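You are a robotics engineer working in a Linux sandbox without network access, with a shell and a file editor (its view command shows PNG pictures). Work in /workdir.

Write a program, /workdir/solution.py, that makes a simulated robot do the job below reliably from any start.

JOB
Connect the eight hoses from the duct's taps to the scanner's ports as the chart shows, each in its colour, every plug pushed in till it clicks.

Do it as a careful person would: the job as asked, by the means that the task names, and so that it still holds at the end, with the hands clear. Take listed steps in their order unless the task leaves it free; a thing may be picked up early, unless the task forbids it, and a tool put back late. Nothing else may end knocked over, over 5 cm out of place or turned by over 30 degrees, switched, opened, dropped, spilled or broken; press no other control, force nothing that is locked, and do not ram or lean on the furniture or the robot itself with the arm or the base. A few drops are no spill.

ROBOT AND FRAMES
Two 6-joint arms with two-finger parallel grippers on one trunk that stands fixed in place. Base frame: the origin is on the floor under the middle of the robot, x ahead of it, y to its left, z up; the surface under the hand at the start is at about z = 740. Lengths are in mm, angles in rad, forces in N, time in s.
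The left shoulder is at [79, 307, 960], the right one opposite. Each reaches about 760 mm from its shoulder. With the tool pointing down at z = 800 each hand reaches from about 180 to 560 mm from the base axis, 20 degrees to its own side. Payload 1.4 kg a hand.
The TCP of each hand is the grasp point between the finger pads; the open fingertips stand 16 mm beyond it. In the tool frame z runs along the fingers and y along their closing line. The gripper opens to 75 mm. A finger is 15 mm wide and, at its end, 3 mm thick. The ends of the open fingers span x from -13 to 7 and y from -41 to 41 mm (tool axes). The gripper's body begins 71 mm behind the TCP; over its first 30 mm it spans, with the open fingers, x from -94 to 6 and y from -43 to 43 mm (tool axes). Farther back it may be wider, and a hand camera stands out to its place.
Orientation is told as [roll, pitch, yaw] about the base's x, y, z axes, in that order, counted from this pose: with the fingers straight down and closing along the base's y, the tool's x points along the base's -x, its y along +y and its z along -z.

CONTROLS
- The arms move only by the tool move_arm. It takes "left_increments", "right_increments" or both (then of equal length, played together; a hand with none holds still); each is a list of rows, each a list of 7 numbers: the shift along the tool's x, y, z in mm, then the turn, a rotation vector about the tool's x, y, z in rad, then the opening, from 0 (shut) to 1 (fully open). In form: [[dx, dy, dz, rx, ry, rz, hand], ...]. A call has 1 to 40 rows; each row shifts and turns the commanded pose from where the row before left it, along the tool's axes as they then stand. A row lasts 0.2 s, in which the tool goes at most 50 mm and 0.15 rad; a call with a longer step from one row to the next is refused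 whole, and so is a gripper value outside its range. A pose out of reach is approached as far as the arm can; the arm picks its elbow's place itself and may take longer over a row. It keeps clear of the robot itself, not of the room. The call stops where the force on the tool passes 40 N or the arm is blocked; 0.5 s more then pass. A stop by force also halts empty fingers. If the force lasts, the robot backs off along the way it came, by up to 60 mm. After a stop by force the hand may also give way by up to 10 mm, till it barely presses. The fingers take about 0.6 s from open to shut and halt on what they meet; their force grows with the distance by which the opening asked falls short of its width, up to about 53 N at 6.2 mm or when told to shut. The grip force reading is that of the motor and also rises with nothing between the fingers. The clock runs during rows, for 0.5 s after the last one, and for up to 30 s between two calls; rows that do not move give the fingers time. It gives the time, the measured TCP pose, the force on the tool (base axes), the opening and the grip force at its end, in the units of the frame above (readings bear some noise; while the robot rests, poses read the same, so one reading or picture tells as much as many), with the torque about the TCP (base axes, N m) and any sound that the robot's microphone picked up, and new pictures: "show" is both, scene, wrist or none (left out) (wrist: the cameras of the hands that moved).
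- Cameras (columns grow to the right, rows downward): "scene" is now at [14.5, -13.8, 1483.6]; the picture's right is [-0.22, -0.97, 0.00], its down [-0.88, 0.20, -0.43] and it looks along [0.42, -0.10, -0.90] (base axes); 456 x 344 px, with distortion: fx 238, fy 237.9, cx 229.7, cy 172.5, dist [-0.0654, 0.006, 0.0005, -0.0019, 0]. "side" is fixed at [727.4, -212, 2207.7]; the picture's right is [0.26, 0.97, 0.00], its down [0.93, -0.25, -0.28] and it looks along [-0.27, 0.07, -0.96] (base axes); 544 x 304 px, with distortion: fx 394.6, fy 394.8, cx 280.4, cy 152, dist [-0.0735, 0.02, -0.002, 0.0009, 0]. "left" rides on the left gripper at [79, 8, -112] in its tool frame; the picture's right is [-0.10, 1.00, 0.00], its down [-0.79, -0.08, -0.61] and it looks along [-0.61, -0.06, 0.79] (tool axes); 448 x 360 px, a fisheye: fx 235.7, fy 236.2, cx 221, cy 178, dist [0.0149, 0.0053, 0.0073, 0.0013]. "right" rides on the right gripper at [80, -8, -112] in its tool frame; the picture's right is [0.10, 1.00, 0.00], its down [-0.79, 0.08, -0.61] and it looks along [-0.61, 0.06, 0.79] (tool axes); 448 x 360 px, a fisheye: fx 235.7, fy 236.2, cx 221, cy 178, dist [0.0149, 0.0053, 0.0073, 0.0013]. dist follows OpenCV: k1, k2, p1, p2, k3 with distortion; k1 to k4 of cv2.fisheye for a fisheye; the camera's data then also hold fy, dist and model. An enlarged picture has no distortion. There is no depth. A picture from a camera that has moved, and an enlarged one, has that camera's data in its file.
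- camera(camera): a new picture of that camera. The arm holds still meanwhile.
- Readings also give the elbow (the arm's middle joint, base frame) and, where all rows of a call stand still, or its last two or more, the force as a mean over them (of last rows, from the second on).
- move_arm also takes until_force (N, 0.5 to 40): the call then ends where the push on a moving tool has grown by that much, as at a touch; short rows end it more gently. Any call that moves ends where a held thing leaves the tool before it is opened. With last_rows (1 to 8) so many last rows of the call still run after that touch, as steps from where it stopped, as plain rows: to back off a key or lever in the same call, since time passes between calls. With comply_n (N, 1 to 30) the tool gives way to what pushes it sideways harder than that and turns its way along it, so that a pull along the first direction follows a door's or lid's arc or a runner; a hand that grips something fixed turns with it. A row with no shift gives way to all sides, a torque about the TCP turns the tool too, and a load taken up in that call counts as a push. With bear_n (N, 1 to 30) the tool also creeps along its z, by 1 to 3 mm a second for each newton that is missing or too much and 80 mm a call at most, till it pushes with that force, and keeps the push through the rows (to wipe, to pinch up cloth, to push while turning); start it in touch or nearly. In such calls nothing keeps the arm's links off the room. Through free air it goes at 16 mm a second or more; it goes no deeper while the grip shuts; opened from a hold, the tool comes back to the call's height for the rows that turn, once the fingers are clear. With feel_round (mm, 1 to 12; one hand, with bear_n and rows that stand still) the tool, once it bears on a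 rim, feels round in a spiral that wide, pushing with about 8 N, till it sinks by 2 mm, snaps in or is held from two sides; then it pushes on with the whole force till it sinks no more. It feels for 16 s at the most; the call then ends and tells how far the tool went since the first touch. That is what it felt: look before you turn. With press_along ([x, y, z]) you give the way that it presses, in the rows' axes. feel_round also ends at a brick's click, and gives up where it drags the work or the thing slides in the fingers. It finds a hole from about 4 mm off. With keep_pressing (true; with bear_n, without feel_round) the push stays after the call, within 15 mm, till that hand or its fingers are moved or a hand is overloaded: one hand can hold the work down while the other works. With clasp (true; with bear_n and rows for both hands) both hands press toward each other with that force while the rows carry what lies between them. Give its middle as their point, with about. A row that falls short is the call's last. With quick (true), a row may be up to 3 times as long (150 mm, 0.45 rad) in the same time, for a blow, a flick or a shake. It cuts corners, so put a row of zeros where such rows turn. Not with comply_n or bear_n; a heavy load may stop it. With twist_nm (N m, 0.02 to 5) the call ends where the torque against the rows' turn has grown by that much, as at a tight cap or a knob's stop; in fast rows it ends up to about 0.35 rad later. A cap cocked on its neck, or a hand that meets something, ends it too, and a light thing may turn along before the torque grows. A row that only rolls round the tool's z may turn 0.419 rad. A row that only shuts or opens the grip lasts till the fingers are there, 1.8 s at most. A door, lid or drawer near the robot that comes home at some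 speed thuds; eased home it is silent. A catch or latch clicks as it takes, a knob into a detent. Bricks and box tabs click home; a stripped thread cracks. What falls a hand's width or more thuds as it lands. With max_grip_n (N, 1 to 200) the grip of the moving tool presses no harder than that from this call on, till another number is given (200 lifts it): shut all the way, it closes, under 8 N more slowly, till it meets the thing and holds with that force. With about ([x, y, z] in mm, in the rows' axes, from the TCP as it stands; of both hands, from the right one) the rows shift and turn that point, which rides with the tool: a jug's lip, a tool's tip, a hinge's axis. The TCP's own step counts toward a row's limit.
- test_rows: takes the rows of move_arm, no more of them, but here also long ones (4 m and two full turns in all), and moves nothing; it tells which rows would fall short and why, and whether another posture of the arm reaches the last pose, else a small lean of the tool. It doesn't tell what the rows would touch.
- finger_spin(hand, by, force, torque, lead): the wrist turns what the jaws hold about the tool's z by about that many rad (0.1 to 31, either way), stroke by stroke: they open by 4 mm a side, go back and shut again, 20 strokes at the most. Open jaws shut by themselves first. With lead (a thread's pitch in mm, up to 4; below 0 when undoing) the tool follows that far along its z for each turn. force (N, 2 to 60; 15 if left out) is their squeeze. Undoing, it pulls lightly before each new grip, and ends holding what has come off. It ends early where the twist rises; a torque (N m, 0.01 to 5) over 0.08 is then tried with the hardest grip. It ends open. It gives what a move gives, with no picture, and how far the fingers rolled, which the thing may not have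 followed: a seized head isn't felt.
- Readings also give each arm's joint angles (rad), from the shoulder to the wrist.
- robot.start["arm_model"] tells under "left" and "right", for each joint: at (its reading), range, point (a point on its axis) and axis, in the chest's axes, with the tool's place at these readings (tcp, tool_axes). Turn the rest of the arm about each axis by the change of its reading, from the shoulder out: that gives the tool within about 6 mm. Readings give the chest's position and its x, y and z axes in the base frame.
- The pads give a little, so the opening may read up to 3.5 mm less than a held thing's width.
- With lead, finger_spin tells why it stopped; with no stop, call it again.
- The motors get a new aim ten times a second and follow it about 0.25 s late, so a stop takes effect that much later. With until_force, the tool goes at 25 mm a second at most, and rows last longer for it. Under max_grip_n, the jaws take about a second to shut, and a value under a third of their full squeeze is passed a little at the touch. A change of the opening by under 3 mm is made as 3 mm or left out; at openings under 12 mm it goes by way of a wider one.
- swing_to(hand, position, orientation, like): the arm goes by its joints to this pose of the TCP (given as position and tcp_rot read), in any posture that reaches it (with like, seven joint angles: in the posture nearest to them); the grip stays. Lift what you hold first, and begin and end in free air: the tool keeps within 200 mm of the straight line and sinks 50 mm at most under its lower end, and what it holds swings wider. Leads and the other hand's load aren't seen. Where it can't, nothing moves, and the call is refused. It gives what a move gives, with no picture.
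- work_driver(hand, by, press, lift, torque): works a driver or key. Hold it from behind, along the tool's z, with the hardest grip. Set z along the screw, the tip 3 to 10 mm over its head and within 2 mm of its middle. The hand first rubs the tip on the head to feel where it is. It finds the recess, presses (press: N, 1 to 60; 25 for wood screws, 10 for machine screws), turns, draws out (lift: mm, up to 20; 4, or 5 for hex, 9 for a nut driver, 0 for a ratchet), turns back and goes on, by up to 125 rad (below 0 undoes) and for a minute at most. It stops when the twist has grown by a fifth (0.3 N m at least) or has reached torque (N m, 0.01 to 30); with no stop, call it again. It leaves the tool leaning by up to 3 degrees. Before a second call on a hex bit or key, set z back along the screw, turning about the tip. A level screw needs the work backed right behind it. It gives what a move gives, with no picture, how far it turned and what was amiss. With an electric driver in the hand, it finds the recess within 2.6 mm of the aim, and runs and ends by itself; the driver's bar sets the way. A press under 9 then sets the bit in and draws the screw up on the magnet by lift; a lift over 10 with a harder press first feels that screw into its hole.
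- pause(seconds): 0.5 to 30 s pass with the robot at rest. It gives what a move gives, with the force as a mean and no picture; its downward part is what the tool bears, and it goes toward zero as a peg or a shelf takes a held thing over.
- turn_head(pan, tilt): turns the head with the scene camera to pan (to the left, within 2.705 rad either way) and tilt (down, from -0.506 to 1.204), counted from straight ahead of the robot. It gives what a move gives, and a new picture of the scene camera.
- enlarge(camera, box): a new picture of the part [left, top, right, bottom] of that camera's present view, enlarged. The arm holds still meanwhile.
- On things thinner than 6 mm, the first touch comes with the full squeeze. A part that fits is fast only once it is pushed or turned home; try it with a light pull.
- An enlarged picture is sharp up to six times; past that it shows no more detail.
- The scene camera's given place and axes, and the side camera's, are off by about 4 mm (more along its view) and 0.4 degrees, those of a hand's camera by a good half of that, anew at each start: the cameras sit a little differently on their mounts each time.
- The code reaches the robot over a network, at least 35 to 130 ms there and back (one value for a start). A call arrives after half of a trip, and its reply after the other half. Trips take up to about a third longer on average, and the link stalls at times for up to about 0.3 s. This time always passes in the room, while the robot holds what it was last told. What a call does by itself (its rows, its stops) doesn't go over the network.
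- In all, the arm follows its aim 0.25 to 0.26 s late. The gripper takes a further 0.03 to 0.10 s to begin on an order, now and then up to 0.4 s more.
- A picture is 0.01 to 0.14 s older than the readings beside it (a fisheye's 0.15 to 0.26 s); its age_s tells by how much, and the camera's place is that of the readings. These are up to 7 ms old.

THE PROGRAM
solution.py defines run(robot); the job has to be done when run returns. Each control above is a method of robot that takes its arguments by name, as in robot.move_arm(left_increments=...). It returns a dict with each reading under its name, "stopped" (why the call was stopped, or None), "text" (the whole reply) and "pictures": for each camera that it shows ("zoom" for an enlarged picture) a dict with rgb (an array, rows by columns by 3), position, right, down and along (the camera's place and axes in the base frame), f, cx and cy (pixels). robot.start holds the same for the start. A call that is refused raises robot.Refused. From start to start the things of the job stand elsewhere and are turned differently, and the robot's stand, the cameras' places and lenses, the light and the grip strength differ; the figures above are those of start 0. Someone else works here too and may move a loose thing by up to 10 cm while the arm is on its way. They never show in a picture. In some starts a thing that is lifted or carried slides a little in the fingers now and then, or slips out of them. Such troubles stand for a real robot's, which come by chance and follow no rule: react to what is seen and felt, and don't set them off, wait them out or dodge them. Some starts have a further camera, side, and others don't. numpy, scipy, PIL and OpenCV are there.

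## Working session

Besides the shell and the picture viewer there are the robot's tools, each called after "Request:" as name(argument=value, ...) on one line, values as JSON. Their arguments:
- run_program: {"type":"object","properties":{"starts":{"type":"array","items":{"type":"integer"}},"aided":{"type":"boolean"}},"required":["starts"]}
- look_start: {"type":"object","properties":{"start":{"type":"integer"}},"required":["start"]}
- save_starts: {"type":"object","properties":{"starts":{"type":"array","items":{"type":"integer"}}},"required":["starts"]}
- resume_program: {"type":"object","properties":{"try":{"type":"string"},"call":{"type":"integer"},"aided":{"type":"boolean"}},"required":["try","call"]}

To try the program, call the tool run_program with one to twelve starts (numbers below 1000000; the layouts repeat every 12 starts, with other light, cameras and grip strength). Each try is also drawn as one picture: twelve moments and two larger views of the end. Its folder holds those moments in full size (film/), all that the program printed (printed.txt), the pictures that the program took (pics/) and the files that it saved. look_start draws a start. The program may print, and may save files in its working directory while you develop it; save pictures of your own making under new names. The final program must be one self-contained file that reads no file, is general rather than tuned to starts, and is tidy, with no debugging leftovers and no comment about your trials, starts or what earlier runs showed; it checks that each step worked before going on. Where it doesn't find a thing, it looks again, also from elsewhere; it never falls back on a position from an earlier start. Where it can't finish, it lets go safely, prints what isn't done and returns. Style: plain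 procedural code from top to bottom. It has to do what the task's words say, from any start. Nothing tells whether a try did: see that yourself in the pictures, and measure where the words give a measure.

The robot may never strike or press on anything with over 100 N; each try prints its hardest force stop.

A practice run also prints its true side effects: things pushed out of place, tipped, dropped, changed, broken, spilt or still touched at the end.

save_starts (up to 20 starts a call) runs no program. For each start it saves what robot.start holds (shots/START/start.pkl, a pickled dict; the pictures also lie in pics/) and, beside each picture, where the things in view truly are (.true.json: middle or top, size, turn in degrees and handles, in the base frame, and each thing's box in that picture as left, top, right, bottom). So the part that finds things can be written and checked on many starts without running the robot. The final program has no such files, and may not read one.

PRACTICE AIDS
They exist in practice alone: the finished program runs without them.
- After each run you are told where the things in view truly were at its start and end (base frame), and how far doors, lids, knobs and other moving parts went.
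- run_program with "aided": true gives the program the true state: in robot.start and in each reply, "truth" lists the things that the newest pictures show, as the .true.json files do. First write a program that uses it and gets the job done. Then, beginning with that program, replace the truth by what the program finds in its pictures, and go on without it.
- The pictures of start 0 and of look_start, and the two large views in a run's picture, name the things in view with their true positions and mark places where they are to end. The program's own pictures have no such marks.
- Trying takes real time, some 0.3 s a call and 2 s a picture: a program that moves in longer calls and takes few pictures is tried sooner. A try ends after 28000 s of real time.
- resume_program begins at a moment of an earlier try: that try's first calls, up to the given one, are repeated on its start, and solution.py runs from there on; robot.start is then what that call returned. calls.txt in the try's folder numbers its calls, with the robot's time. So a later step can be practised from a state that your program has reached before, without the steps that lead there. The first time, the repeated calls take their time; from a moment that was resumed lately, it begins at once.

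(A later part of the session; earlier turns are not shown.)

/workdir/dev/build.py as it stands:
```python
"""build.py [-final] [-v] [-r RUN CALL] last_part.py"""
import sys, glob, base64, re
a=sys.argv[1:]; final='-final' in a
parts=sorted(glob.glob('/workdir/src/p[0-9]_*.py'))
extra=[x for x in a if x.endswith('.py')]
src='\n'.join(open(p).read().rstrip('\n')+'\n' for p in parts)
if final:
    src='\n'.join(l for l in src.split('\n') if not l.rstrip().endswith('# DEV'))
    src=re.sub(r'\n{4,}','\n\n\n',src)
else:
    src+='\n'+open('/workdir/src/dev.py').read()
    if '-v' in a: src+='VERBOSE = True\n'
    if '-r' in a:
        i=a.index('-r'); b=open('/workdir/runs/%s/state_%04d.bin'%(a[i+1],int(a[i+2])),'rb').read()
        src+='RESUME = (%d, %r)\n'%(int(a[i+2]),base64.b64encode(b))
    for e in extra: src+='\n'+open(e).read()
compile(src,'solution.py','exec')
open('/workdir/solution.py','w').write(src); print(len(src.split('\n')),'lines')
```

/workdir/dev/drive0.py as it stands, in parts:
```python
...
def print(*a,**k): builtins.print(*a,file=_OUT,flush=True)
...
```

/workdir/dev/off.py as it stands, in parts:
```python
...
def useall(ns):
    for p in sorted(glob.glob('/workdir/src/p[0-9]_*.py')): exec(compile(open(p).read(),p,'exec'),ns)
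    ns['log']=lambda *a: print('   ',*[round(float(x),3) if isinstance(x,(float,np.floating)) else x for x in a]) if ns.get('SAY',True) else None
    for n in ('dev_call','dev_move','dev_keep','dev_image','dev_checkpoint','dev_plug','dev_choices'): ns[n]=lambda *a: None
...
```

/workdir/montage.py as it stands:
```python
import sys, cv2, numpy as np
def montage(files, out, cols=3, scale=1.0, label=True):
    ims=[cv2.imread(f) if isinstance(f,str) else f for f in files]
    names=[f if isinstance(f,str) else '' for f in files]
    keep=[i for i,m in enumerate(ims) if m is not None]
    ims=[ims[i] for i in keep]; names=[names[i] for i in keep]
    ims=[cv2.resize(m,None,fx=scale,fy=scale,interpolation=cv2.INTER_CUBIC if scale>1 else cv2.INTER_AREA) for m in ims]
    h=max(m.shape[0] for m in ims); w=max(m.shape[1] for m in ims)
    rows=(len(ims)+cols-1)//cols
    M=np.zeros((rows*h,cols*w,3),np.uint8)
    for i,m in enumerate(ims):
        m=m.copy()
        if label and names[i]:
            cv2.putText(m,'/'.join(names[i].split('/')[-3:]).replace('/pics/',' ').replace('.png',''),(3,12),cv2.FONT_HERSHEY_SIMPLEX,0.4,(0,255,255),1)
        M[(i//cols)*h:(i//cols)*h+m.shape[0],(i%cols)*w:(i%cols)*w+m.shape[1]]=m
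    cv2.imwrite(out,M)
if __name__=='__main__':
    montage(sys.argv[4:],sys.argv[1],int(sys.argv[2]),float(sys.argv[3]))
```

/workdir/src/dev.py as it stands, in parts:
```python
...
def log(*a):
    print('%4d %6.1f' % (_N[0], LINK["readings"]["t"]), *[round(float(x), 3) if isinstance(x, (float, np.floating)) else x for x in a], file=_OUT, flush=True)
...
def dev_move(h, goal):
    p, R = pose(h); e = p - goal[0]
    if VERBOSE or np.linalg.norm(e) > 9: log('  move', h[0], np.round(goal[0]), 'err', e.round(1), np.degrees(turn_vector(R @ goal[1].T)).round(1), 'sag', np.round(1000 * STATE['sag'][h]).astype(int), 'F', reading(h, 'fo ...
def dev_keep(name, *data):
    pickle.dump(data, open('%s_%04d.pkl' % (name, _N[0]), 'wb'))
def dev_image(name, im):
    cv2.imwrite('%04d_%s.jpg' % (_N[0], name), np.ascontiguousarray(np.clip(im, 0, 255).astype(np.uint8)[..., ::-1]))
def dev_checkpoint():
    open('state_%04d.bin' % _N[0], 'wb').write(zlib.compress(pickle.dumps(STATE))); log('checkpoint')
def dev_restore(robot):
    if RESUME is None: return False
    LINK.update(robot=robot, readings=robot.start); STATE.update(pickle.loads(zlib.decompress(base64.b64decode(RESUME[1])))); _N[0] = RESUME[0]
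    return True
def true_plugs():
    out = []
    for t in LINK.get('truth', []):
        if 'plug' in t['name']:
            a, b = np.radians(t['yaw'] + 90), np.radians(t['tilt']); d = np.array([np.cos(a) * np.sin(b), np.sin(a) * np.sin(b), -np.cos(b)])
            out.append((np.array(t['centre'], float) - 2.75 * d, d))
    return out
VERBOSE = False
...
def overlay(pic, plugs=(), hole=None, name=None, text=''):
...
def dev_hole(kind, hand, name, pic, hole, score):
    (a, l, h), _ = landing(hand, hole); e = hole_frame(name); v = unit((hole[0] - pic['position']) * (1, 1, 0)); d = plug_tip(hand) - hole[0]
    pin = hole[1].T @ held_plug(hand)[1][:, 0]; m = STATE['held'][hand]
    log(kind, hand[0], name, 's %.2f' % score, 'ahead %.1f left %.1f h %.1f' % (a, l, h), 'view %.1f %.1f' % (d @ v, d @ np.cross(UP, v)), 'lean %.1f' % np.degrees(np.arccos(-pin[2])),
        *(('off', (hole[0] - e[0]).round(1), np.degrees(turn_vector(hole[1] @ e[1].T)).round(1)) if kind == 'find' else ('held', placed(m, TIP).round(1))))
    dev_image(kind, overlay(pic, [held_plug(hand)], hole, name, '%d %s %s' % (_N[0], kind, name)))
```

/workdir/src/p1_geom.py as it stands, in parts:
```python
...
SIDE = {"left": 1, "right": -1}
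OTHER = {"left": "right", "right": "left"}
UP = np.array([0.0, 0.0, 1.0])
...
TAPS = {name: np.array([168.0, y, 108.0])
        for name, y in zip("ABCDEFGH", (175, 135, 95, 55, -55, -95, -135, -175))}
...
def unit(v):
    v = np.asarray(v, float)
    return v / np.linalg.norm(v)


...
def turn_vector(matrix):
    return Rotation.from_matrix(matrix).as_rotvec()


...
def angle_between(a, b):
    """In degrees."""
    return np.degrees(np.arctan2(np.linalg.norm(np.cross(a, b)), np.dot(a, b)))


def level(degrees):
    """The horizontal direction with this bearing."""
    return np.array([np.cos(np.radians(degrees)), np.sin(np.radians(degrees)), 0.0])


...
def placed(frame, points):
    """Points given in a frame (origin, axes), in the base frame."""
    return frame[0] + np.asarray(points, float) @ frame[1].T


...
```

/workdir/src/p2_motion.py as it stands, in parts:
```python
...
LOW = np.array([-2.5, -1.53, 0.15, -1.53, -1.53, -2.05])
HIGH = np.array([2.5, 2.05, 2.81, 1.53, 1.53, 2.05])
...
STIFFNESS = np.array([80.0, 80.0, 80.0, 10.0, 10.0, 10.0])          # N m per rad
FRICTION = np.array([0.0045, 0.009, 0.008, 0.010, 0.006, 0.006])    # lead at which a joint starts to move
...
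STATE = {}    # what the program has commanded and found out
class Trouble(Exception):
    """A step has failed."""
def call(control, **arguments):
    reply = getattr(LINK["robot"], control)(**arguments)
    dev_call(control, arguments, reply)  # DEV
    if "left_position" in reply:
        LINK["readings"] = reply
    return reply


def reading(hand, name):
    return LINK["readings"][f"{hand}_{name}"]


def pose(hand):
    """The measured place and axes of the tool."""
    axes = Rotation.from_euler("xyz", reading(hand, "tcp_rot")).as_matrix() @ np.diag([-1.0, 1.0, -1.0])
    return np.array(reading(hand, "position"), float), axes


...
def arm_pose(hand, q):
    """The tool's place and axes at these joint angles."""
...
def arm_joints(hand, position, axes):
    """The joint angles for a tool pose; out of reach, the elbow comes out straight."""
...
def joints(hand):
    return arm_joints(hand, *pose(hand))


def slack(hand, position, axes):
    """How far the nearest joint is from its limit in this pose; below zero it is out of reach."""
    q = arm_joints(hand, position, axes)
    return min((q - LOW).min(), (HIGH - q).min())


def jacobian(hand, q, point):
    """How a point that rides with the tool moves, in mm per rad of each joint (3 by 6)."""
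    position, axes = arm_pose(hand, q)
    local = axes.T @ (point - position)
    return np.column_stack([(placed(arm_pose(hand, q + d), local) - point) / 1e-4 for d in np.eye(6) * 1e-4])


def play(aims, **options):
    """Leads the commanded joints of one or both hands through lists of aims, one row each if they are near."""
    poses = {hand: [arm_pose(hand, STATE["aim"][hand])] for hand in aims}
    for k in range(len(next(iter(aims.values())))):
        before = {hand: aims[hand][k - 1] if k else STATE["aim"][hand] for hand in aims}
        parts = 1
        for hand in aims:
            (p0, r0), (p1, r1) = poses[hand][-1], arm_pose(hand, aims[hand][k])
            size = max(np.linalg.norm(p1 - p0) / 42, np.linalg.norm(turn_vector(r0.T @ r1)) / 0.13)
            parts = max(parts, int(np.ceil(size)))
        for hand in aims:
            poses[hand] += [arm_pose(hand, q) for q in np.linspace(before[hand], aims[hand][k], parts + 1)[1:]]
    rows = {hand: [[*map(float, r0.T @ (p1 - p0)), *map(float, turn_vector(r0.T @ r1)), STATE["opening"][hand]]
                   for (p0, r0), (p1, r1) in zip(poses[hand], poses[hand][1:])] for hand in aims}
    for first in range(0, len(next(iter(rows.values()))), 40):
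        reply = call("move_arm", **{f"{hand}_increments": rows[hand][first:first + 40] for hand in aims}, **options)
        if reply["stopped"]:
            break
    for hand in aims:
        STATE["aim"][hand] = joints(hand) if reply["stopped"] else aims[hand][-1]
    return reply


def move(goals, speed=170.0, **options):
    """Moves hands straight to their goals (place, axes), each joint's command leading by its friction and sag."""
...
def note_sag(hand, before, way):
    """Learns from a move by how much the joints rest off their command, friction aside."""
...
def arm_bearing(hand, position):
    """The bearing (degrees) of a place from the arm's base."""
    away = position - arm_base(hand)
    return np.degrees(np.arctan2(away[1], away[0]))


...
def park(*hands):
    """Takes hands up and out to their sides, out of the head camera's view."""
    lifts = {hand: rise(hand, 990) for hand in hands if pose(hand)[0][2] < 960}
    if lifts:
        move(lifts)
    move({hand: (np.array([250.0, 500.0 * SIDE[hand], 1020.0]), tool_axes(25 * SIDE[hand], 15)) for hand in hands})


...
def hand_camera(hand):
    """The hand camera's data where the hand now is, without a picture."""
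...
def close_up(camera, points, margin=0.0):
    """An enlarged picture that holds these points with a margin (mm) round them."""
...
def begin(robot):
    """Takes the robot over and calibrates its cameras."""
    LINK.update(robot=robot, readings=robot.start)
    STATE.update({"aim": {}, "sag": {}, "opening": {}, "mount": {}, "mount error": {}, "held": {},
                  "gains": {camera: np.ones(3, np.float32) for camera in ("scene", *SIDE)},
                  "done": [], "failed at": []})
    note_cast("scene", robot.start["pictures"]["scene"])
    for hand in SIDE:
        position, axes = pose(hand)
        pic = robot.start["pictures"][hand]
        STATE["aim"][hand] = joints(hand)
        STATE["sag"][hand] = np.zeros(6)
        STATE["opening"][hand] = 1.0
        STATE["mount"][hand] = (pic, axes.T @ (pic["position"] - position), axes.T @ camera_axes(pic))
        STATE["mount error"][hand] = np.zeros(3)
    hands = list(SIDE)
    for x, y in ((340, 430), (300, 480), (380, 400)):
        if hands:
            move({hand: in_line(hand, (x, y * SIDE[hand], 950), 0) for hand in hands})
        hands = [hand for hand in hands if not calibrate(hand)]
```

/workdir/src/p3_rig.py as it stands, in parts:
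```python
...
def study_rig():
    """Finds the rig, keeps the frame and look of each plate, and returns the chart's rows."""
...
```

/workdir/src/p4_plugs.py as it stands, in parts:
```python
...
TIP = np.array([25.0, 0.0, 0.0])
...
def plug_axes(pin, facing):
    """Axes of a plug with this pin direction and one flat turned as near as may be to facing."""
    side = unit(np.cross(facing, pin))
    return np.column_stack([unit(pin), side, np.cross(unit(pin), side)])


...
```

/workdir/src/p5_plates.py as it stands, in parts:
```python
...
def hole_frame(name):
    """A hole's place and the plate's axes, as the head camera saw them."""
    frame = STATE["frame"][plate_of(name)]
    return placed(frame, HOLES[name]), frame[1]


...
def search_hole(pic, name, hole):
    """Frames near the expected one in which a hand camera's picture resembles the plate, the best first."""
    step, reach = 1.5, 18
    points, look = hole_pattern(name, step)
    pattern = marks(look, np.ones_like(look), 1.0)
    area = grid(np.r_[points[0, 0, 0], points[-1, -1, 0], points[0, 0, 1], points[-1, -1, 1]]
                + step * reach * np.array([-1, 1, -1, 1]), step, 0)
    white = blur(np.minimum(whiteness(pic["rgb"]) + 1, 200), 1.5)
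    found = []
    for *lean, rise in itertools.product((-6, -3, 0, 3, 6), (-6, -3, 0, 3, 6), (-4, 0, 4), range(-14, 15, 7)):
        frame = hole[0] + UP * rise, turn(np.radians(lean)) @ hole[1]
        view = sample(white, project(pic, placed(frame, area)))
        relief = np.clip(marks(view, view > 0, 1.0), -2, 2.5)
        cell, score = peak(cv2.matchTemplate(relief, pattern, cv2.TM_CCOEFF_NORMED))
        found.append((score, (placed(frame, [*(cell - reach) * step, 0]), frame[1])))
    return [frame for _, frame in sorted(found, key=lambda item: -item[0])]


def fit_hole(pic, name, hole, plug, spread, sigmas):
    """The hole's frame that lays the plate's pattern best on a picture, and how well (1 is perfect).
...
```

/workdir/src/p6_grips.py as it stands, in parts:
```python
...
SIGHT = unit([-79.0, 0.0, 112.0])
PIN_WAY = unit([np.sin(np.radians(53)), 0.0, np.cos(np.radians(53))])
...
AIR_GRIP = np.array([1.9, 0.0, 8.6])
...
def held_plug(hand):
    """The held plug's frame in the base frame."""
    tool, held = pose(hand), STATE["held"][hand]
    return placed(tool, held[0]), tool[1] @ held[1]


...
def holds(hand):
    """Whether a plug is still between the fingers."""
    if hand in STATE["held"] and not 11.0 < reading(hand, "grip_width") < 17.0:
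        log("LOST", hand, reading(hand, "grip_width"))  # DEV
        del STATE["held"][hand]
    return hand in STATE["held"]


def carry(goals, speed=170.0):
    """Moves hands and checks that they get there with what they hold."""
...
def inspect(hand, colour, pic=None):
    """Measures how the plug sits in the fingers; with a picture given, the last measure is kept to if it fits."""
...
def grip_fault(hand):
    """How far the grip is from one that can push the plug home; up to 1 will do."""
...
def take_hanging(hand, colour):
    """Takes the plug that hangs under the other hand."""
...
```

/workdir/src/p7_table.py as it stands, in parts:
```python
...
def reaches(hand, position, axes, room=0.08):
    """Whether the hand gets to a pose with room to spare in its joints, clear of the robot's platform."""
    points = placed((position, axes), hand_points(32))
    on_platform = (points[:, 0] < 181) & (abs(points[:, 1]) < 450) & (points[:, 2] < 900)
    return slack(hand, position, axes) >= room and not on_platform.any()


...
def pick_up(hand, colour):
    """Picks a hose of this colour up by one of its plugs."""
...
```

```bash
cd /workdir && cat > src/p8_insert.py <<'E'

# ---------------------------------------------------------------- pushing plugs home

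def plug_tip(hand):
    return placed(held_plug(hand), TIP)


def upright(hand, heading, tip, normal=UP):
    """The tool pose that puts the held plug's tip at this place, its pin against normal and the hand toward heading."""
    held = STATE["held"][hand]
    axes = plug_axes(-normal, level(heading)) @ plug_axes(held[1][:, 0], SIGHT).T
    return tip - axes @ placed(held, TIP), axes


def expected_hole(hand, name):
    """Where a hand will find a hole by its own readings, which differ from the head camera's."""
    place, axes = hole_frame(name)
    return place + STATE["hole offset"][hand], axes


def best_heading(hand, name, place):
    """The heading (degrees) in which a hand reaches a hole and keeps clearest of the other hoses."""
    inward = -SIDE[hand]
    bearing = inward * arm_bearing(hand, place)
    wanted = max(bearing, 48) if name in TAPS else np.clip(bearing, 10, 42)
    for heading in sorted(range(0, 81, 2), key=lambda heading: abs(heading - wanted)):
        if all(reaches(hand, *upright(hand, inward * heading, place + UP * height)) for height in (-15, 60)):
            return inward * heading
    raise Trouble(f"hole {name} is out of reach")


def hover(hand, name, height):
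    """The pose with the held plug's tip at this height over a hole."""
    place = expected_hole(hand, name)[0]
    return upright(hand, best_heading(hand, name, place), place + UP * height)


def find_hole(hand, name):
    """The frame of a hole as the camera of the hand above it sees it."""
    expected = expected_hole(hand, name)
    pic = close_up(hand, expected[0], 85)
    fits = [fit_hole(pic, name, frame, held_plug(hand), [8, 8, 8, 5, 5, 5], (2.5, 1.2))
            for frame in search_hole(pic, name, expected)[:3]]
    hole, score = max(fits, key=lambda fit: fit[1])
    dev_hole("find", hand, name, pic, hole, score)  # DEV
    if score < 0.6:
        raise Trouble(f"hole {name} is not in view")
    STATE["hole offset"][hand] = hole[0] - hole_frame(name)[0]
    return hole


def watch_hole(hand, name, colour, hole):
    """Measures anew how the plug sits in the fingers and where the hole is; returns the hole's frame."""
    pic = close_up(hand, [hole[0], placed(held_plug(hand), -0.4 * TIP)], 30)
    inspect(hand, colour, pic)
    seen, score = fit_hole(pic, name, hole, held_plug(hand), [3, 3, 2, 1, 1, 1], (2.5, 1.2, 0.6))
    dev_hole("watch", hand, name, pic, seen, score)  # DEV
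    return seen if score > 0.5 else hole


def landing(hand, hole):
    """How far ahead and left of the hole the tip lands if the shoulder lowers it, and its height over the plate.

    Also gives how each of the three changes with the joints (mm per rad).
    """
    q, tip, normal = joints(hand), plug_tip(hand), hole[1][:, 2]
    left = level(np.degrees(q[0]) + 90)
    rates = jacobian(hand, q, tip)
    ahead = unit(np.cross(left, normal))
    ways = np.array([ahead - normal * (ahead @ rates[:, 1]) / (normal @ rates[:, 1]), np.cross(normal, ahead), normal])
    return ways @ (tip - hole[0]), ways @ rates


def depth_in(hand, hole):
    """How deep the pin is in the hole, from where the camera's line of sight to the hole passes the pin."""
    eye, (middle, axes) = hand_camera(hand)["position"], held_plug(hand)
    return TIP[0] - np.linalg.lstsq(np.column_stack([axes[:, 0], eye - hole[0]]), eye - middle, rcond=None)[0][0]


def nudge(hand, joint, change):
    """Turns one joint a little while the others stay where their friction holds them."""
    before, way = joints(hand), np.eye(6)[joint] * np.sign(change)
    aim = np.where(way, before + change + STATE["sag"][hand] + way * FRICTION, STATE["aim"][hand])
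    play({hand: [aim, aim]})
    note_sag(hand, before, way)
    log("  nudge", joint, round(1000 * change, 1), "got", np.round(1000 * (joints(hand) - before), 1))  # DEV


def pushing(hand, force):
    """How far the joints' commands have to lead for the plug's tip to push with this force (N)."""
    return jacobian(hand, joints(hand), plug_tip(hand)).T @ force / 1000 / STIFFNESS


def line_up(hand, name, colour, heading, hole, aside):
    """Brings the tip just over the plate, a little short of the hole and aside mm left of it; returns the hole."""
    for tries in range(14):
        (ahead, left, height), rates = landing(hand, hole)
        normal = hole[1][:, 2]
        lean = angle_between(held_plug(hand)[1][:, 0], -normal)
        if not (-7 < ahead < -1.5 and abs(left) < 6 and 1.2 < height < 8 and lean < 3):
            goal = hole[0] + normal * (13 if height > 25 else 4.5) - 2.0 * level(np.degrees(joints(hand)[0]))
            carry({hand: upright(hand, heading, goal, normal)}, 60)
        elif abs(left - aside) > 0.5 + 0.05 * tries:
            nudge(hand, 4, (aside - left) / rates[1, 4])
        else:
            return hole
        hole = watch_hole(hand, name, colour, hole)
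    raise Trouble(f"the plug does not come to rest over hole {name}")


def slide_in(hand, hole, beyond):
    """Sets the tip down, slides it forward under a light load to beyond mm past the hole, and presses it in."""
    (ahead, _, height), rates = landing(hand, hole)
    q = joints(hand)
    start = STATE["aim"][hand].copy()
    start[1] = q[1] + STATE["sag"][hand][1] + FRICTION[1] - height / rates[2, 1]
    in_plane = [level(np.degrees(q[0])) @ jacobian(hand, q, plug_tip(hand))[:, 1:4], -rates[2, 1:4], np.ones(3)]
    forward, down = np.pad(np.linalg.inv(in_plane).T[:2], ((0, 0), (1, 2)))
    load = pushing(hand, -hole[1][:, 2])
    aims = [start, start, start + load, start + 2.5 * load]
    aims += [start + 2.5 * load + forward * way for way in np.linspace(0, beyond - ahead, 7)]
    aims += [start + force * load - forward * ahead + down * depth
             for force, depth in ((5, 3), (8, 6), (10, 8), (10, 8), (6, 8), (3, 8), (1, 8))]
    play({hand: aims})


def enter(hand, name, colour):
    """Puts the held plug's pin into a hole as far as it slides freely; returns the hole's frame."""
    inspect(hand, colour)
    hole = find_hole(hand, name)
    heading = best_heading(hand, name, hole[0])
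    for aside, beyond in ((0, 4), (0, 6), (1.2, 5), (-1.2, 5), (2.2, 6), (-2.2, 6)):
        hole = line_up(hand, name, colour, heading, hole, aside)
        slide_in(hand, hole, beyond)
        hole = watch_hole(hand, name, colour, hole)
        log("ENTER", hand, name, aside, depth_in(hand, hole))  # DEV
        if depth_in(hand, hole) > 5:
            return hole
    raise Trouble(f"the pin does not find hole {name}")


def press(hand, normal, force):
    """Pushes the pin along the hole with this force (N) and lets up again; returns whether it clicked.

    The push slants forward, and outward if need be, as the command of the soft arm has to stay clear of the robot.
    """
    rest = joints(hand) + STATE["sag"][hand]
    forward = unit(pose(hand)[1][:, 2] * (1, 1, 0))
    for outward in np.arange(0, 0.5, 0.04):
        lead = pushing(hand, force * (0.45 * forward + outward * level(0) - normal))
        if reaches(hand, *arm_pose(hand, rest + lead), 0.02):
            break
    steps = int(np.linalg.norm(arm_pose(hand, rest + lead)[0] - pose(hand)[0]) / 25) + 2
    shares = np.r_[np.linspace(0, 1, steps + 1)[1:], np.ones(4), np.linspace(1, 0.03, steps + 1)[1:], 0.03]
    log("  press", force, "outward", outward)  # DEV
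    return "snap" in play({hand: [np.clip(rest + lead * share, LOW, HIGH) for share in shares]})["text"]


def seat(hand, name, colour, hole):
    """Pushes an entered plug till it clicks."""
    for force in (30, 37, 44, 50):
        clicked = press(hand, hole[1][:, 2], force)
        hole = watch_hole(hand, name, colour, hole)
        log("SEAT", hand, name, force, clicked, depth_in(hand, hole))  # DEV
        if clicked or depth_in(hand, hole) > 11.8:
            return
    raise Trouble(f"the plug does not click into hole {name}")


def let_go(*hands):
    """Opens the fingers round their plugs and draws them back."""
    for hand in hands:
        STATE["held"].pop(hand, None)
        STATE["opening"][hand] = 26 / 75
    play({hand: [joints(hand) + STATE["sag"][hand]] * 3 for hand in hands})
    goals = {}
    for hand in hands:
        position, axes = pose(hand)
        ways = [UP * 20 - back * axes @ SIGHT for back in (36, 24, 12)]
        goals[hand] = position + next((way for way in ways if reaches(hand, position + way, axes, 0.02)), UP * 20), axes
    move(goals, 100)
E
cat > src/p9_main.py <<'E'

# ---------------------------------------------------------------- the job

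def side_by_side(near, height):
    """Carries both plugs, pins down, to in front of the robot; the near hand's is the farther out."""
    carry({hand: upright(hand, -50 * SIDE[hand], np.array([430 if hand == near else 370, 95 * SIDE[hand], height]))
           for hand in SIDE})


def secure(near, colour):
    """Gets both plugs of one hose into the two hands, each in a grip that can push it home."""
    for _ in range(8):
        holding = [hand for hand in SIDE if holds(hand)]
        if not holding:
            pick_up(near, colour)
        elif len(holding) == 1:
            take_hanging(OTHER[holding[0]], colour)
        else:
            side_by_side(near, 1020)
            for hand in SIDE:
                inspect(hand, colour)
            worst = max(SIDE, key=grip_fault)
            log("faults", [round(grip_fault(hand), 2) for hand in SIDE])  # DEV
            if grip_fault(worst) <= 1:
                return
            side_by_side(near, 1100)
            let_go(worst)
    raise Trouble("the plugs do not sit well in the fingers")


def connect(tap, port, colour):
    """Connects one hose. Both pins are entered before either is pushed home, so that till then all can be undone."""
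    near = "left" if TAPS[tap][1] > 0 else "right"
    holes = {near: tap, OTHER[near]: port}
    secure(near, colour)
    dev_checkpoint()  # DEV
    for heights in ((130, 170), (55, 55)):
        carry({hand: hover(hand, name, height) for (hand, name), height in zip(holes.items(), heights)})
    entered = {hand: enter(hand, name, colour) for hand, name in holes.items()}
    for hand, name in holes.items():
        seat(hand, name, colour, entered[hand])
    let_go(*SIDE)
    STATE["done"].append((tap, port, colour))
    park(*SIDE)


def run(robot):
    if not dev_restore(robot):  # DEV
        begin(robot)
        park(*SIDE)
        STATE["chart"] = sorted(study_rig(), key=lambda row: (row[2] != "red", abs(TAPS[row[0]][1])))
    for row in STATE["chart"]:
        if row not in STATE["done"]:
            log("======", row); dev_checkpoint()  # DEV
            try:
                connect(*row)
            except Trouble as trouble:
                log("TROUBLE", trouble); print(row, trouble)
                if STATE["held"]: break
    print(len(STATE["done"]), "done")
E
python3 - <<'E'
s=open('/workdir/src/p2_motion.py').read()
s=s.replace('''"done": [], "failed at": []})''','''"hole offset": {hand: 8 * UP for hand in SIDE}, "done": [], "failed at": []})''')
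open('/workdir/src/p2_motion.py','w').write(s)
s=open('/workdir/src/p5_plates.py').read()
s=s.replace("range(-14, 15, 7)):","range(-21, 22, 7)):").replace("step, reach = 1.5, 18","step, reach = 1.5, 24")
open('/workdir/src/p5_plates.py','w').write(s)
s=open('/workdir/src/dev.py').read()
s=s.replace("    dev_image(kind, overlay(pic, [held_plug(hand)], hole","    if VERBOSE: dev_keep(kind, {**pic, 'rgb': np.clip(pic['rgb'], 0, 255).astype(np.uint8)}, held_plug(hand), hole, name, hand)\n    dev_image(kind, overlay(pic, [held_plug(hand)], hole")
s=s.replace("if VERBOSE or np.linalg.norm(e) > 9","if VERBOSE > 1 or np.linalg.norm(e) > 9")
open('/workdir/src/dev.py','w').write(s)
E
python3 dev/build.py -v
```

```text
1375 lines
```

Request:
run_program(starts=[0], aided=true)

```text
start 0: the program ran to its end; ended at 164 s after 111 calls; force stops 0; side effects: red test hose a is still touched; red test hose is still touched; picture: runs/019_start0/film.png
truly, at the start (base frame, mm): red test hose middle [361.0, 207.0, 744.0]; red hose plug middle [313.0, 116.0, 747.0], turned 165.0 degrees; red hose plug middle [354.0, 104.0, 747.0], turned 164.0 degrees; red test hose middle [519.0, 147.0, 744.0]; red hose plug middle [442.0, 79.0, 747.0], turned 143.0 degrees; red hose plug middle [476.0, 54.0, 747.0], turned 143.0 degrees; red test hose middle [452.0, 288.0, 744.0]; red hose plug middle [477.0, 189.0, 747.0], turned -153.0 degrees; red hose plug middle [516.0, 208.0, 747.0], turned -153.0 degrees; red test hose middle [552.0, 238.0, 745.0]; red hose plug middle [591.0, 142.0, 747.0], turned -147.0 degrees; red hose plug middle [630.0, 171.0, 747.0], turned -143.0 degrees; blue test hose middle [347.0, -593.0, 744.0]; blue hose plug middle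 [300.0, -502.0, 747.0], turned 16.0 degrees; blue hose plug middle [340.0, -490.0, 747.0], turned 16.0 degrees; blue test hose middle [416.0, -480.0, 744.0]
truly, at the end (base frame, mm): red test hose middle [461.0, -60.0, 899.0]; red hose plug middle [387.0, -45.0, 790.0], turned 104.0 degrees; red hose plug middle [555.0, -95.0, 856.0], turned 46.0 degrees; red test hose middle [391.0, -26.0, 1142.0]; red hose plug middle [447.0, 13.0, 1242.0], turned -52.0 degrees; red hose plug middle [396.0, 28.0, 989.0], turned 102.0 degrees; red test hose middle [452.0, 288.0, 744.0]; red hose plug middle [478.0, 189.0, 747.0], turned -153.0 degrees; red hose plug middle [521.0, 211.0, 747.0], turned -150.0 degrees; red test hose middle [549.0, 237.0, 744.0]; red hose plug middle [587.0, 141.0, 747.0], turned -145.0 degrees; red hose plug middle [630.0, 171.0, 747.0], turned -142.0 degrees; blue test hose middle [347.0, -593.0, 744.0]; blue hose plug middle [300.0, -502.0, 747.0], turned 16.0 degrees; blue hose plug middle [340.0, -490.0, 747.0], turned 16.0 degrees; blue test hose middle [416.0, -480.0, 744.0]
('C', '5', 'red') the hanging plug is not in view
1 done
```

```bash
cd /workdir && tail -n +10 runs/019_start0/out.txt | cut -c1-170; cd runs/019_start0; ls *.jpg | tail -12
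```

```text
  11    6.5 chart [0.98 0.98 0.96 0.96 0.99 0.97 0.98 0.93 0.99 0.95 0.96 0.95 0.93 0.95 0.97 0.95]
  11    6.5 ====== ('D', '2', 'red')
  11    6.5 checkpoint
  17    9.6 choices (348 102: 0.6) (439 76: 0.8) (308 114: 0.8) (471 185: 1.3) (509 204: 4.7)
  20   18.4 near [([352.0, 106.0, 750.0], np.float64(3.7))]
  22   20.3 lying l [354. 108. 751.] pin 4.7 y 0.7 dep 30.9 th 56.1 side -0.2 roll 1 mis 0.00 q 0.87 w 32.0
  24   22.0 lying l [354. 108. 750.] pin 5.5 y 0.8 dep 13.8 th 56.0 side -0.4 roll 1 mis 0.00 q 0.86 w 32.0
  27   25.7 held l [352. 108. 857.] pin 5.2 y 0.3 dep 13.9 th 55.9 side -0.7 roll 1 mis 0.14 q 0.88 w 13.6
  31   40.0 hanging r [361. -72. 991.] pin 36.3 y -40.8 dep 56.4 th 50.6 side -15.3 roll 29 mis 0.06 q 0.00 w 75.0
  33   42.8 hanging r [363. -76. 992.] pin 12.0 y -1.5 dep 58.5 th 55.4 side 3.9 roll -26 mis 0.03 q 0.00 w 40.0
  35   44.6 hanging r [363. -69. 988.] pin 7.5 y 2.4 dep 34.4 th 56.9 side 0.5 roll -27 mis 0.02 q 0.95 w 40.0
  37   46.9 hanging r [362. -65. 986.] pin 8.0 y 3.0 dep 7.3 th 53.0 side -0.3 roll -27 mis 0.02 q 0.87 w 40.0
  39   48.9 held r [363. -66. 986.] pin 7.8 y 0.6 dep 8.2 th 52.5 side -0.2 roll -27 mis 0.05 q 0.87 w 13.2
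  41   54.2 held l [ 431.   94. 1046.] pin 5.3 y 0.2 dep 14.3 th 57.7 side -1.0 roll 2 mis 0.11 q 0.91 w 13.6
  42   54.2 held r [ 369.  -97. 1044.] pin 7.5 y 0.4 dep 7.9 th 52.7 side 0.4 roll -29 mis 0.04 q 0.85 w 13.2
  42   54.2 faults [np.float64(0.87), np.float64(0.28)]
  42   54.2 checkpoint
  45   61.9 held l [ 547. -100.  937.] pin 5.2 y 0.1 dep 14.0 th 57.6 side -0.8 roll 2 mis 0.09 q 0.90 w 13.6
  46   61.9 find l D s 0.98 ahead -12.7 left -13.8 h 69.7 view -5.6 -16.1 lean 1.6 off [15.7  8.2 -5.3] [ 1.6 -0.2 -2. ]
  48   66.4   track left 0.892
  48   66.4 watch l D s 0.85 ahead -3.2 left -0.4 h 15.0 view -0.5 -1.0 lean 0.9 held [17.  -0.1 27.8]
  50   67.8   track left 0.91
  50   67.8 watch l D s 0.78 ahead -1.5 left 0.1 h 5.4 view -0.5 -0.2 lean 0.3 held [16.8 -0.2 28. ]
  52   69.2   track left 0.906
  52   69.2 watch l D s 0.77 ahead -3.9 left 2.0 h 1.5 view -4.0 1.1 lean 0.3 held [16.7 -0.2 28. ]
  53   70.4   nudge 4 -10.3 got [-1.1 -0.7  1.5  3.6 -7.9  1. ]
  54   70.4   track left 0.909
  54   70.4 watch l D s 0.83 ahead -5.4 left 0.9 h 0.6 view -5.3 -0.4 lean 0.4 held [16.6  0.2 28.1]
  56   71.8   track left 0.921
  56   71.8 watch l D s 0.79 ahead -2.5 left 0.0 h 5.8 view -1.3 -0.5 lean 0.2 held [16.6 -0.  28. ]
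  58   76.4   track left 0.813
  58   76.4 watch l D s 0.76 ahead -2.2 left 0.9 h -7.0 view -3.7 0.3 lean 1.5 held [16.3 -0.2 28.2]
  58   76.4 ENTER left D 0 7.39
  59   76.4 held r [379. -49. 868.] pin 8.1 y 0.4 dep 7.3 th 51.9 side -0.4 roll -28 mis 0.05 q 0.89 w 13.2
  60   76.4 find r 2 s 0.98 ahead -33.6 left -13.6 h 44.0 view -21.3 -12.8 lean 5.0 off [ 6.3 24.6 21.1] [ 4.7 -2.3 -2.5]
  62   81.1   track right 0.863
  62   81.1 watch r 2 s 0.95 ahead -3.7 left -1.8 h 12.7 view 0.9 -2.3 lean 0.9 held [21.6  0.5 25.7]
  64   82.6   track right 0.904
  64   82.6 watch r 2 s 0.95 ahead -2.8 left 0.0 h 3.4 view -1.5 0.0 lean 0.2 held [21.5  0.5 25.4]
  66   87.0   track right 0.744
  66   87.0 watch r 2 s 0.95 ahead -0.8 left -0.2 h -6.7 view -3.7 0.2 lean 0.3 held [21.3  0.4 25.6]
  66   87.0 ENTER right 2 0 7.64
  66   87.0   press 30 outward 0.0
  67   87.0   !! move_arm ['stopped in row 12 (left hand): the arm was blocked; the commanded pose is now the measured one']
  68   90.3   track left 0.828
  68   90.3 watch l D s 0.73 ahead -8.8 left 3.0 h -6.3 view -10.5 0.8 lean 3.6 held [17.  -0.1 26.7]
  68   90.3 SEAT left D 30 False 7.29
  68   90.3   press 37 outward 0.0
  69   90.3   !! move_arm ['stopped in row 12 (left hand): the arm was blocked; the commanded pose is now the measured one']
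  70   93.3   track left 0.818
  70   93.3 watch l D s 0.62 ahead -17.4 left 6.1 h -5.9 view -19.5 1.7 lean 3.7 held [17.2 -0.  26.4]
  70   93.3 SEAT left D 37 False 7.339
  70   93.3   press 44 outward 0.0
  71   93.3   !! move_arm ['stopped in row 12 (left hand): the arm was blocked; the commanded pose is now the measured one']
  72   96.5   track left 0.812
  72   96.5 watch l D s 0.52 ahead -22.5 left 7.3 h -7.2 view -25.0 1.8 lean 2.7 held [17.4  0.4 26.4]
  72   96.5 SEAT left D 44 False 8.28
  72   96.5   press 50 outward 0.0
  73   96.5   !! move_arm ['heard: snap', 'stopped in row 12 (left hand): the arm was blocked; the commanded pose is now the measured one']
  74   99.6   track left 0.529
  75   99.6 held l [557. -95. 853.] pin 3.3 y -0.8 dep 15.8 th 56.2 side -2.7 roll -3 mis 0.16 q 0.58 w 13.4
  75   99.6 watch l D s -0.02 ahead -9.6 left 14.1 h -9.3 view -15.1 10.2 lean 6.1 held [13.9 -2.  28.4]
  75   99.6 SEAT left D 50 True 10.942
  75   99.6   press 30 outward 0.04
  77  105.4   track right 0.756
  77  105.4 watch r 2 s 0.96 ahead -0.8 left -0.3 h -7.0 view -3.8 0.1 lean 1.4 held [21.6  0.4 25.5]
  77  105.4 SEAT right 2 30 False 8.008
  77  105.4   press 37 outward 0.08
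  79  109.6   track right 0.725
  79  109.6 watch r 2 s 0.96 ahead -0.6 left -0.3 h -7.8 view -4.0 0.2 lean 2.0 held [21.9  0.2 25.6]
  79  109.6 SEAT right 2 37 False 8.765
  79  109.6   press 44 outward 0.12
  80  109.6   !! move_arm ['heard: snap']
  81  114.2   track right 0.717
  81  114.2 watch r 2 s 0.95 ahead 1.7 left -0.2 h -11.9 view -3.6 0.5 lean 2.5 held [21.5  0.4 25.8]
  81  114.2 SEAT right 2 44 True 12.841
  83  117.3   move l [522. -55. 874.] err [  2.9   0.4 -12.7] [1.9 1.5 0.2] sag [  2 -25  33 -45  -9   6] F [1.7, -0.5, -1.4]
  84  119.0   move l [525. -55. 990.] err [  1.8  -2.8 -10.8] [ 1.5  2.2 -0.1] sag [  2 -60  60 -60  -9   6] F [-1.2, 0.8, -1.4]
  85  123.8   move l [ 250.  500. 1020.] err [ 4.8 -6.5 26.9] [ 4.6  0.7 -0.1] sag [ 52 -40  60 -60 -60 -29] F [-1.5, -1.4, -1.1]
  85  123.8 ====== ('C', '5', 'red')
  85  123.8 checkpoint
  86  125.1   move l [ 250.  500. 1020.] err [ 1.2  0.1 23.1] [ 2.6 -0.4  0. ] sag [ 60 -30  60 -60 -60 -38] F [-0.4, 0.2, 0.1]
  91  126.3 choices (439 76: 0.8) (471 185: 1.3) (509 204: 4.7)
  92  133.5   move l [442.  82. 879.] err [ 4.4 18.7  4.8] [-1.2  1.4  2.3] sag [ 24 -29  60 -60 -45 -23] F [-2.9, 0.2, 1.0]
  93  135.0   move l [442.  82. 829.] err [-3.9  8.5  3. ] [-0.7  1.1  0.8] sag [  9 -18  37 -60 -35 -15] F [-1.5, -0.2, 1.7]
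  94  135.0 near [([441.0, 80.0, 752.0], np.float64(3.9))]
  96  137.5 lying l [441.  81. 753.] pin 8.7 y -5.7 dep 32.5 th 56.1 side 7.5 roll 1 mis 0.00 q 0.87 w 32.2
  98  139.3 lying l [442.  81. 752.] pin 6.9 y -3.2 dep 14.8 th 56.5 side 7.1 roll 2 mis 0.00 q 0.89 w 32.2
 100  141.0 lying l [442.  81. 752.] pin 7.0 y -1.2 dep 14.1 th 56.5 side 7.2 roll 2 mis 0.00 q 0.87 w 32.4
 103  144.7 held l [442.  78. 855.] pin 7.6 y 0.7 dep 14.1 th 56.7 side 7.0 roll -2 mis 0.15 q 0.89 w 13.8
 104  150.7   move l [ 440.   84. 1060.] err [  6.3 -12.7  -3. ] [ 0.6  2.4 -1.6] sag [  7 -60  60 -60 -20   0] F [2.3, -1.3, 1.2]
 105  154.8   move l [ 430.   84. 1240.] err [  9.3 -11.8   5.5] [ 0.7  1.5 -0.9] sag [  8 -60  60 -60  -9   1] F [1.3, -1.0, 0.7]
 106  158.8   move l [ 430.   30. 1240.] err [11.  -6.6  6.5] [ 0.7  1.4 -0.1] sag [  1 -60  60 -60  -1   1] F [0.5, -0.1, 0.6]
 107  158.8 hanging r [ 370.  -29. 1015.] pin 22.3 y -29.8 dep 92.5 th 56.4 side -15.4 roll 29 mis 0.14 q 0.00 w 74.4
 109  161.6 hanging r [ 377.  -11. 1016.] pin 8.9 y 2.5 dep 79.9 th 40.7 side 14.9 roll 18 mis 0.06 q 0.00 w 40.4
 111  164.2 TROUBLE the hanging plug is not in view
0075_watch.jpg
0077_watch.jpg
0079_watch.jpg
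0081_watch.jpg
0091_table.jpg
0094_near.jpg
0096_lying.jpg
0098_lying.jpg
0100_lying.jpg
0103_held.jpg
0107_hanging.jpg
0109_hanging.jpg
```

```bash
cd /workdir/runs/019_start0; f=$(ls pics/*zoom.png | tail -1); python3 ../../montage.py /workdir/tmp/m.png 4 0.8 0107_hanging.jpg 0109_hanging.jpg $f 0103_held.jpg 0058_watch.jpg 0068_watch.jpg 0072_watch.jpg 0075_watch.jpg
```

```text
(no output)
```

View /workdir/tmp/m.png

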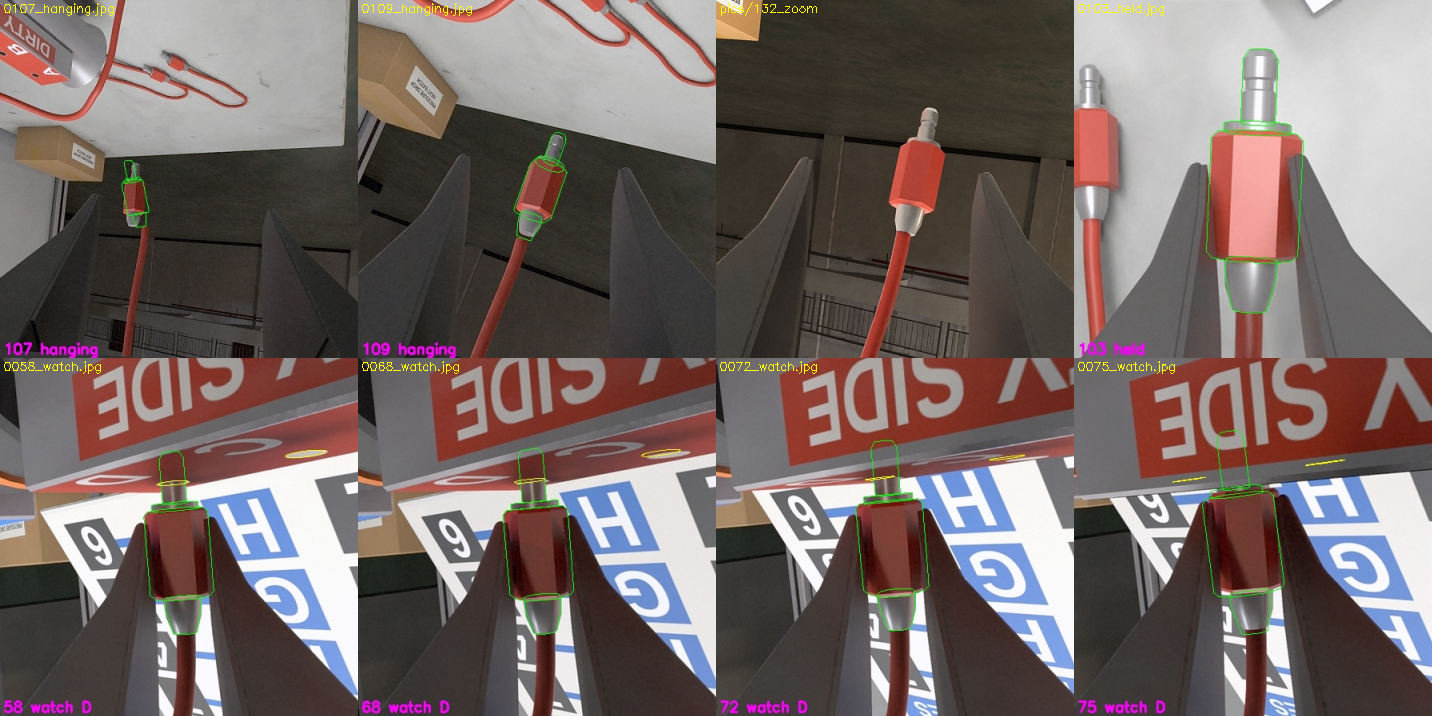

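```bash
cd /workdir && cat > dev/e14.py <<'E'
def run(robot):
    dev_restore(robot)
    for i in range(14):
        call('camera',camera='right'); log([(c.round(0).tolist(),a.round(2).tolist()) for c,a in true_plugs() if 900<c[2]<1150])
        if i<8: time.sleep(0.25)
        else: call('pause',seconds=1.0)
E
python3 dev/build.py -v -r 019_start0 85 dev/e14.py; sed -n '64,82p' runs/019_start0/calls.txt
cat > dev/o9.py <<'E'
from off import *
ns={}; useall(ns); globals().update(ns)
STATE['held']={h:(AIR_GRIP,plug_axes(PIN_WAY,SIGHT)) for h in SIDE}
for h,pl,hd,cases in (('left',[555,-87,835.],-48,((30,0),(37,0),(44,0),(50,0))),('right',[380,-32,793.],38,((30,.04),(37,.08),(44,.12)))):
    pl=np.array(pl); p,R=upright(h,hd,pl); q=arm_joints(h,p,R); J=jacobian(h,q,pl)
    for f,o in cases:
        d=J.T@(f*(-UP+.45*level(hd)+o*level(0)))/1000/STIFFNESS; c=arm_pose(h,q+d); L=np.linalg.norm(c[0]-p)
        print(h,f,'dist %.0f steps %d'%(L,int(L/25)+2),'dq',d,'turn',np.linalg.norm(turn_vector(R.T@c[1])).round(2),c[0]-p, slack(h,*c))
E
cd dev; python3 o9.py
```

```text
1383 lines
64 82.7 s enlarge
65 87.0 s move_arm
66 87.1 s enlarge
67 90.3 s move_arm
68 90.3 s enlarge
69 93.3 s move_arm
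70 93.4 s enlarge
71 96.5 s move_arm
72 96.5 s enlarge
73 99.6 s move_arm
74 99.7 s enlarge
75 99.8 s enlarge
76 105.4 s move_arm
77 105.4 s enlarge
78 109.6 s move_arm
79 109.7 s enlarge
80 114.2 s move_arm
81 114.3 s enlarge
82 115.7 s move_arm
left 30 dist 211 steps 10 dq [-0.02  0.21  0.1   0.22  0.01 -0.  ] turn 0.54 [-102.29   65.49 -171.98] 0.9726983920060928
left 37 dist 256 steps 12 dq [-0.02  0.26  0.13  0.28  0.02 -0.  ] turn 0.66 [-131.88   85.91 -201.72] 0.9243221772051082
left 44 dist 299 steps 13 dq [-0.03  0.3   0.15  0.33  0.02 -0.  ] turn 0.79 [-162.75  107.7  -227.07] 0.8759459624041241
left 50 dist 335 steps 15 dq [-0.03  0.35  0.17  0.37  0.02 -0.  ] turn 0.89 [-189.91  127.24 -245.23] 0.8344806354318521
right 30 dist 115 steps 6 dq [-0.01  0.12  0.04  0.21 -0.01  0.  ] turn 0.37 [-59.81 -56.94 -79.71] 0.5511561439597621
right 37 dist 132 steps 7 dq [-0.01  0.14  0.05  0.23 -0.03  0.01] turn 0.43 [-66.33 -70.01 -90.09] 0.5469502819039218
right 44 dist 146 steps 7 dq [-0.02  0.17  0.05  0.25 -0.06  0.02] turn 0.47 [-69.66 -82.54 -98.34] 0.5449638099209415
```

Request:
resume_program(try="019_start0", call=106, aided=true)

```text
start 0: the program ran to its end; ended at 171 s after 20 calls; force stops 0; side effects: red test hose a is still touched; picture: runs/020_start0/film.png
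truly, at the start (base frame, mm): red test hose middle [361.0, 207.0, 744.0]; red hose plug middle [313.0, 116.0, 747.0], turned 165.0 degrees; red hose plug middle [354.0, 104.0, 747.0], turned 164.0 degrees; red test hose middle [519.0, 147.0, 744.0]; red hose plug middle [442.0, 79.0, 747.0], turned 143.0 degrees; red hose plug middle [476.0, 54.0, 747.0], turned 143.0 degrees; red test hose middle [452.0, 288.0, 744.0]; red hose plug middle [477.0, 189.0, 747.0], turned -153.0 degrees; red hose plug middle [516.0, 208.0, 747.0], turned -153.0 degrees; red test hose middle [552.0, 238.0, 745.0]; red hose plug middle [591.0, 142.0, 747.0], turned -147.0 degrees; red hose plug middle [630.0, 171.0, 747.0], turned -143.0 degrees; blue test hose middle [347.0, -593.0, 744.0]; blue hose plug middle [300.0, -502.0, 747.0], turned 16.0 degrees; blue hose plug middle [340.0, -490.0, 747.0], turned 16.0 degrees; blue test hose middle [416.0, -480.0, 744.0]
truly, at the end (base frame, mm): red test hose middle [461.0, -60.0, 899.0]; red hose plug middle [387.0, -45.0, 790.0], turned 104.0 degrees; red hose plug middle [555.0, -95.0, 856.0], turned 46.0 degrees; red test hose middle [368.0, -44.0, 1147.0]; red hose plug middle [447.0, 12.0, 1241.0], turned -51.0 degrees; red hose plug middle [376.0, -21.0, 987.0], turned 53.0 degrees; red test hose middle [452.0, 288.0, 744.0]; red hose plug middle [478.0, 189.0, 747.0], turned -153.0 degrees; red hose plug middle [521.0, 211.0, 747.0], turned -150.0 degrees; red test hose middle [549.0, 237.0, 744.0]; red hose plug middle [587.0, 141.0, 747.0], turned -145.0 degrees; red hose plug middle [630.0, 171.0, 747.0], turned -142.0 degrees; blue test hose middle [347.0, -593.0, 744.0]; blue hose plug middle [300.0, -502.0, 747.0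], turned 16.0 degrees; blue hose plug middle [340.0, -490.0, 747.0], turned 16.0 degrees; blue test hose middle [416.0, -480.0, 744.0]
```

```bash
cd /workdir && cat runs/020_start0/out.txt
```

```text
  86  158.8 [([366.0, -25.0, 991.0], [-0.12, 0.09, -0.99])]
  87  158.8 [([378.0, -14.0, 992.0], [-0.18, 0.14, -0.97])]
  88  158.8 [([381.0, -22.0, 990.0], [-0.16, 0.13, -0.98])]
  89  158.8 [([372.0, -23.0, 991.0], [-0.15, 0.11, -0.98])]
  90  158.8 [([377.0, -18.0, 991.0], [-0.16, 0.13, -0.98])]
  91  158.8 [([378.0, -21.0, 991.0], [-0.16, 0.13, -0.98])]
  92  158.8 [([375.0, -21.0, 991.0], [-0.15, 0.11, -0.98])]
  93  158.8 [([376.0, -20.0, 991.0], [-0.16, 0.13, -0.98])]
  94  158.8 [([377.0, -20.0, 991.0], [-0.16, 0.13, -0.98])]
  96  162.9 [([377.0, -20.0, 991.0], [-0.16, 0.13, -0.98])]
  98  164.5 [([376.0, -21.0, 990.0], [-0.17, 0.13, -0.98])]
 100  166.1 [([376.0, -21.0, 990.0], [-0.17, 0.13, -0.98])]
 102  167.8 [([376.0, -21.0, 990.0], [-0.17, 0.13, -0.98])]
 104  169.4 [([376.0, -21.0, 990.0], [-0.17, 0.13, -0.98])]
```

```bash
cd /workdir && python3 - <<'E'
s=open('/workdir/src/p2_motion.py').read()
s=s.replace("parts = max(parts, int(np.ceil(size)))","parts = max(parts, int(np.ceil(size / (3 if options.get(\"quick\") else 1))))")
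open('/workdir/src/p2_motion.py','w').write(s)
E
cat > dev/e15.py <<'E'
def wrench(h,normal):
    F=-np.array(reading(h,'force')); T=-np.array(reading(h,'torque')); p,R=pose(h); f=unit(R[:,2]*(1,1,0)); l=np.cross(UP,f)
    M=T+np.cross((p-plug_tip(h))/1000,F); B=np.array([f,l,UP])
    return 'F',(B@F).round(1),'M',(B@M).round(2)
def run(robot):
    dev_restore(robot); colour='red'; holes={'left':'D','right':'2'}
    for heights in ((130, 170), (55, 55)):
        carry({hand: hover(hand, name, height) for (hand, name), height in zip(holes.items(), heights)})
    STATE['in']={hand: enter(hand, name, colour) for hand, name in holes.items()}
    dev_checkpoint()
    for h in SIDE:
        n=STATE['in'][h][1][:,2]; q0=joints(h); rest=q0+STATE['sag'][h]; fw=unit(pose(h)[1][:,2]*(1,1,0))
        for f,sh in ((8,0.3),(14,0.3),(18,0.3),(14,0),(14,0.6)):
            lead=pushing(h,f*(sh*fw-n)); r=play({h:[rest+lead]*3})
            log(h,f,sh,'lead',(1000*lead).round(0),'dq',(1000*(joints(h)-q0)).round(0),*wrench(h,n),r['stopped'])
            play({h:[rest]*2})
        log('rest dq',(1000*(joints(h)-q0)).round(0),*wrench(h,n))
E
python3 dev/build.py -v -r 019_start0 42 dev/e15.py
```

```text
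1394 lines
```

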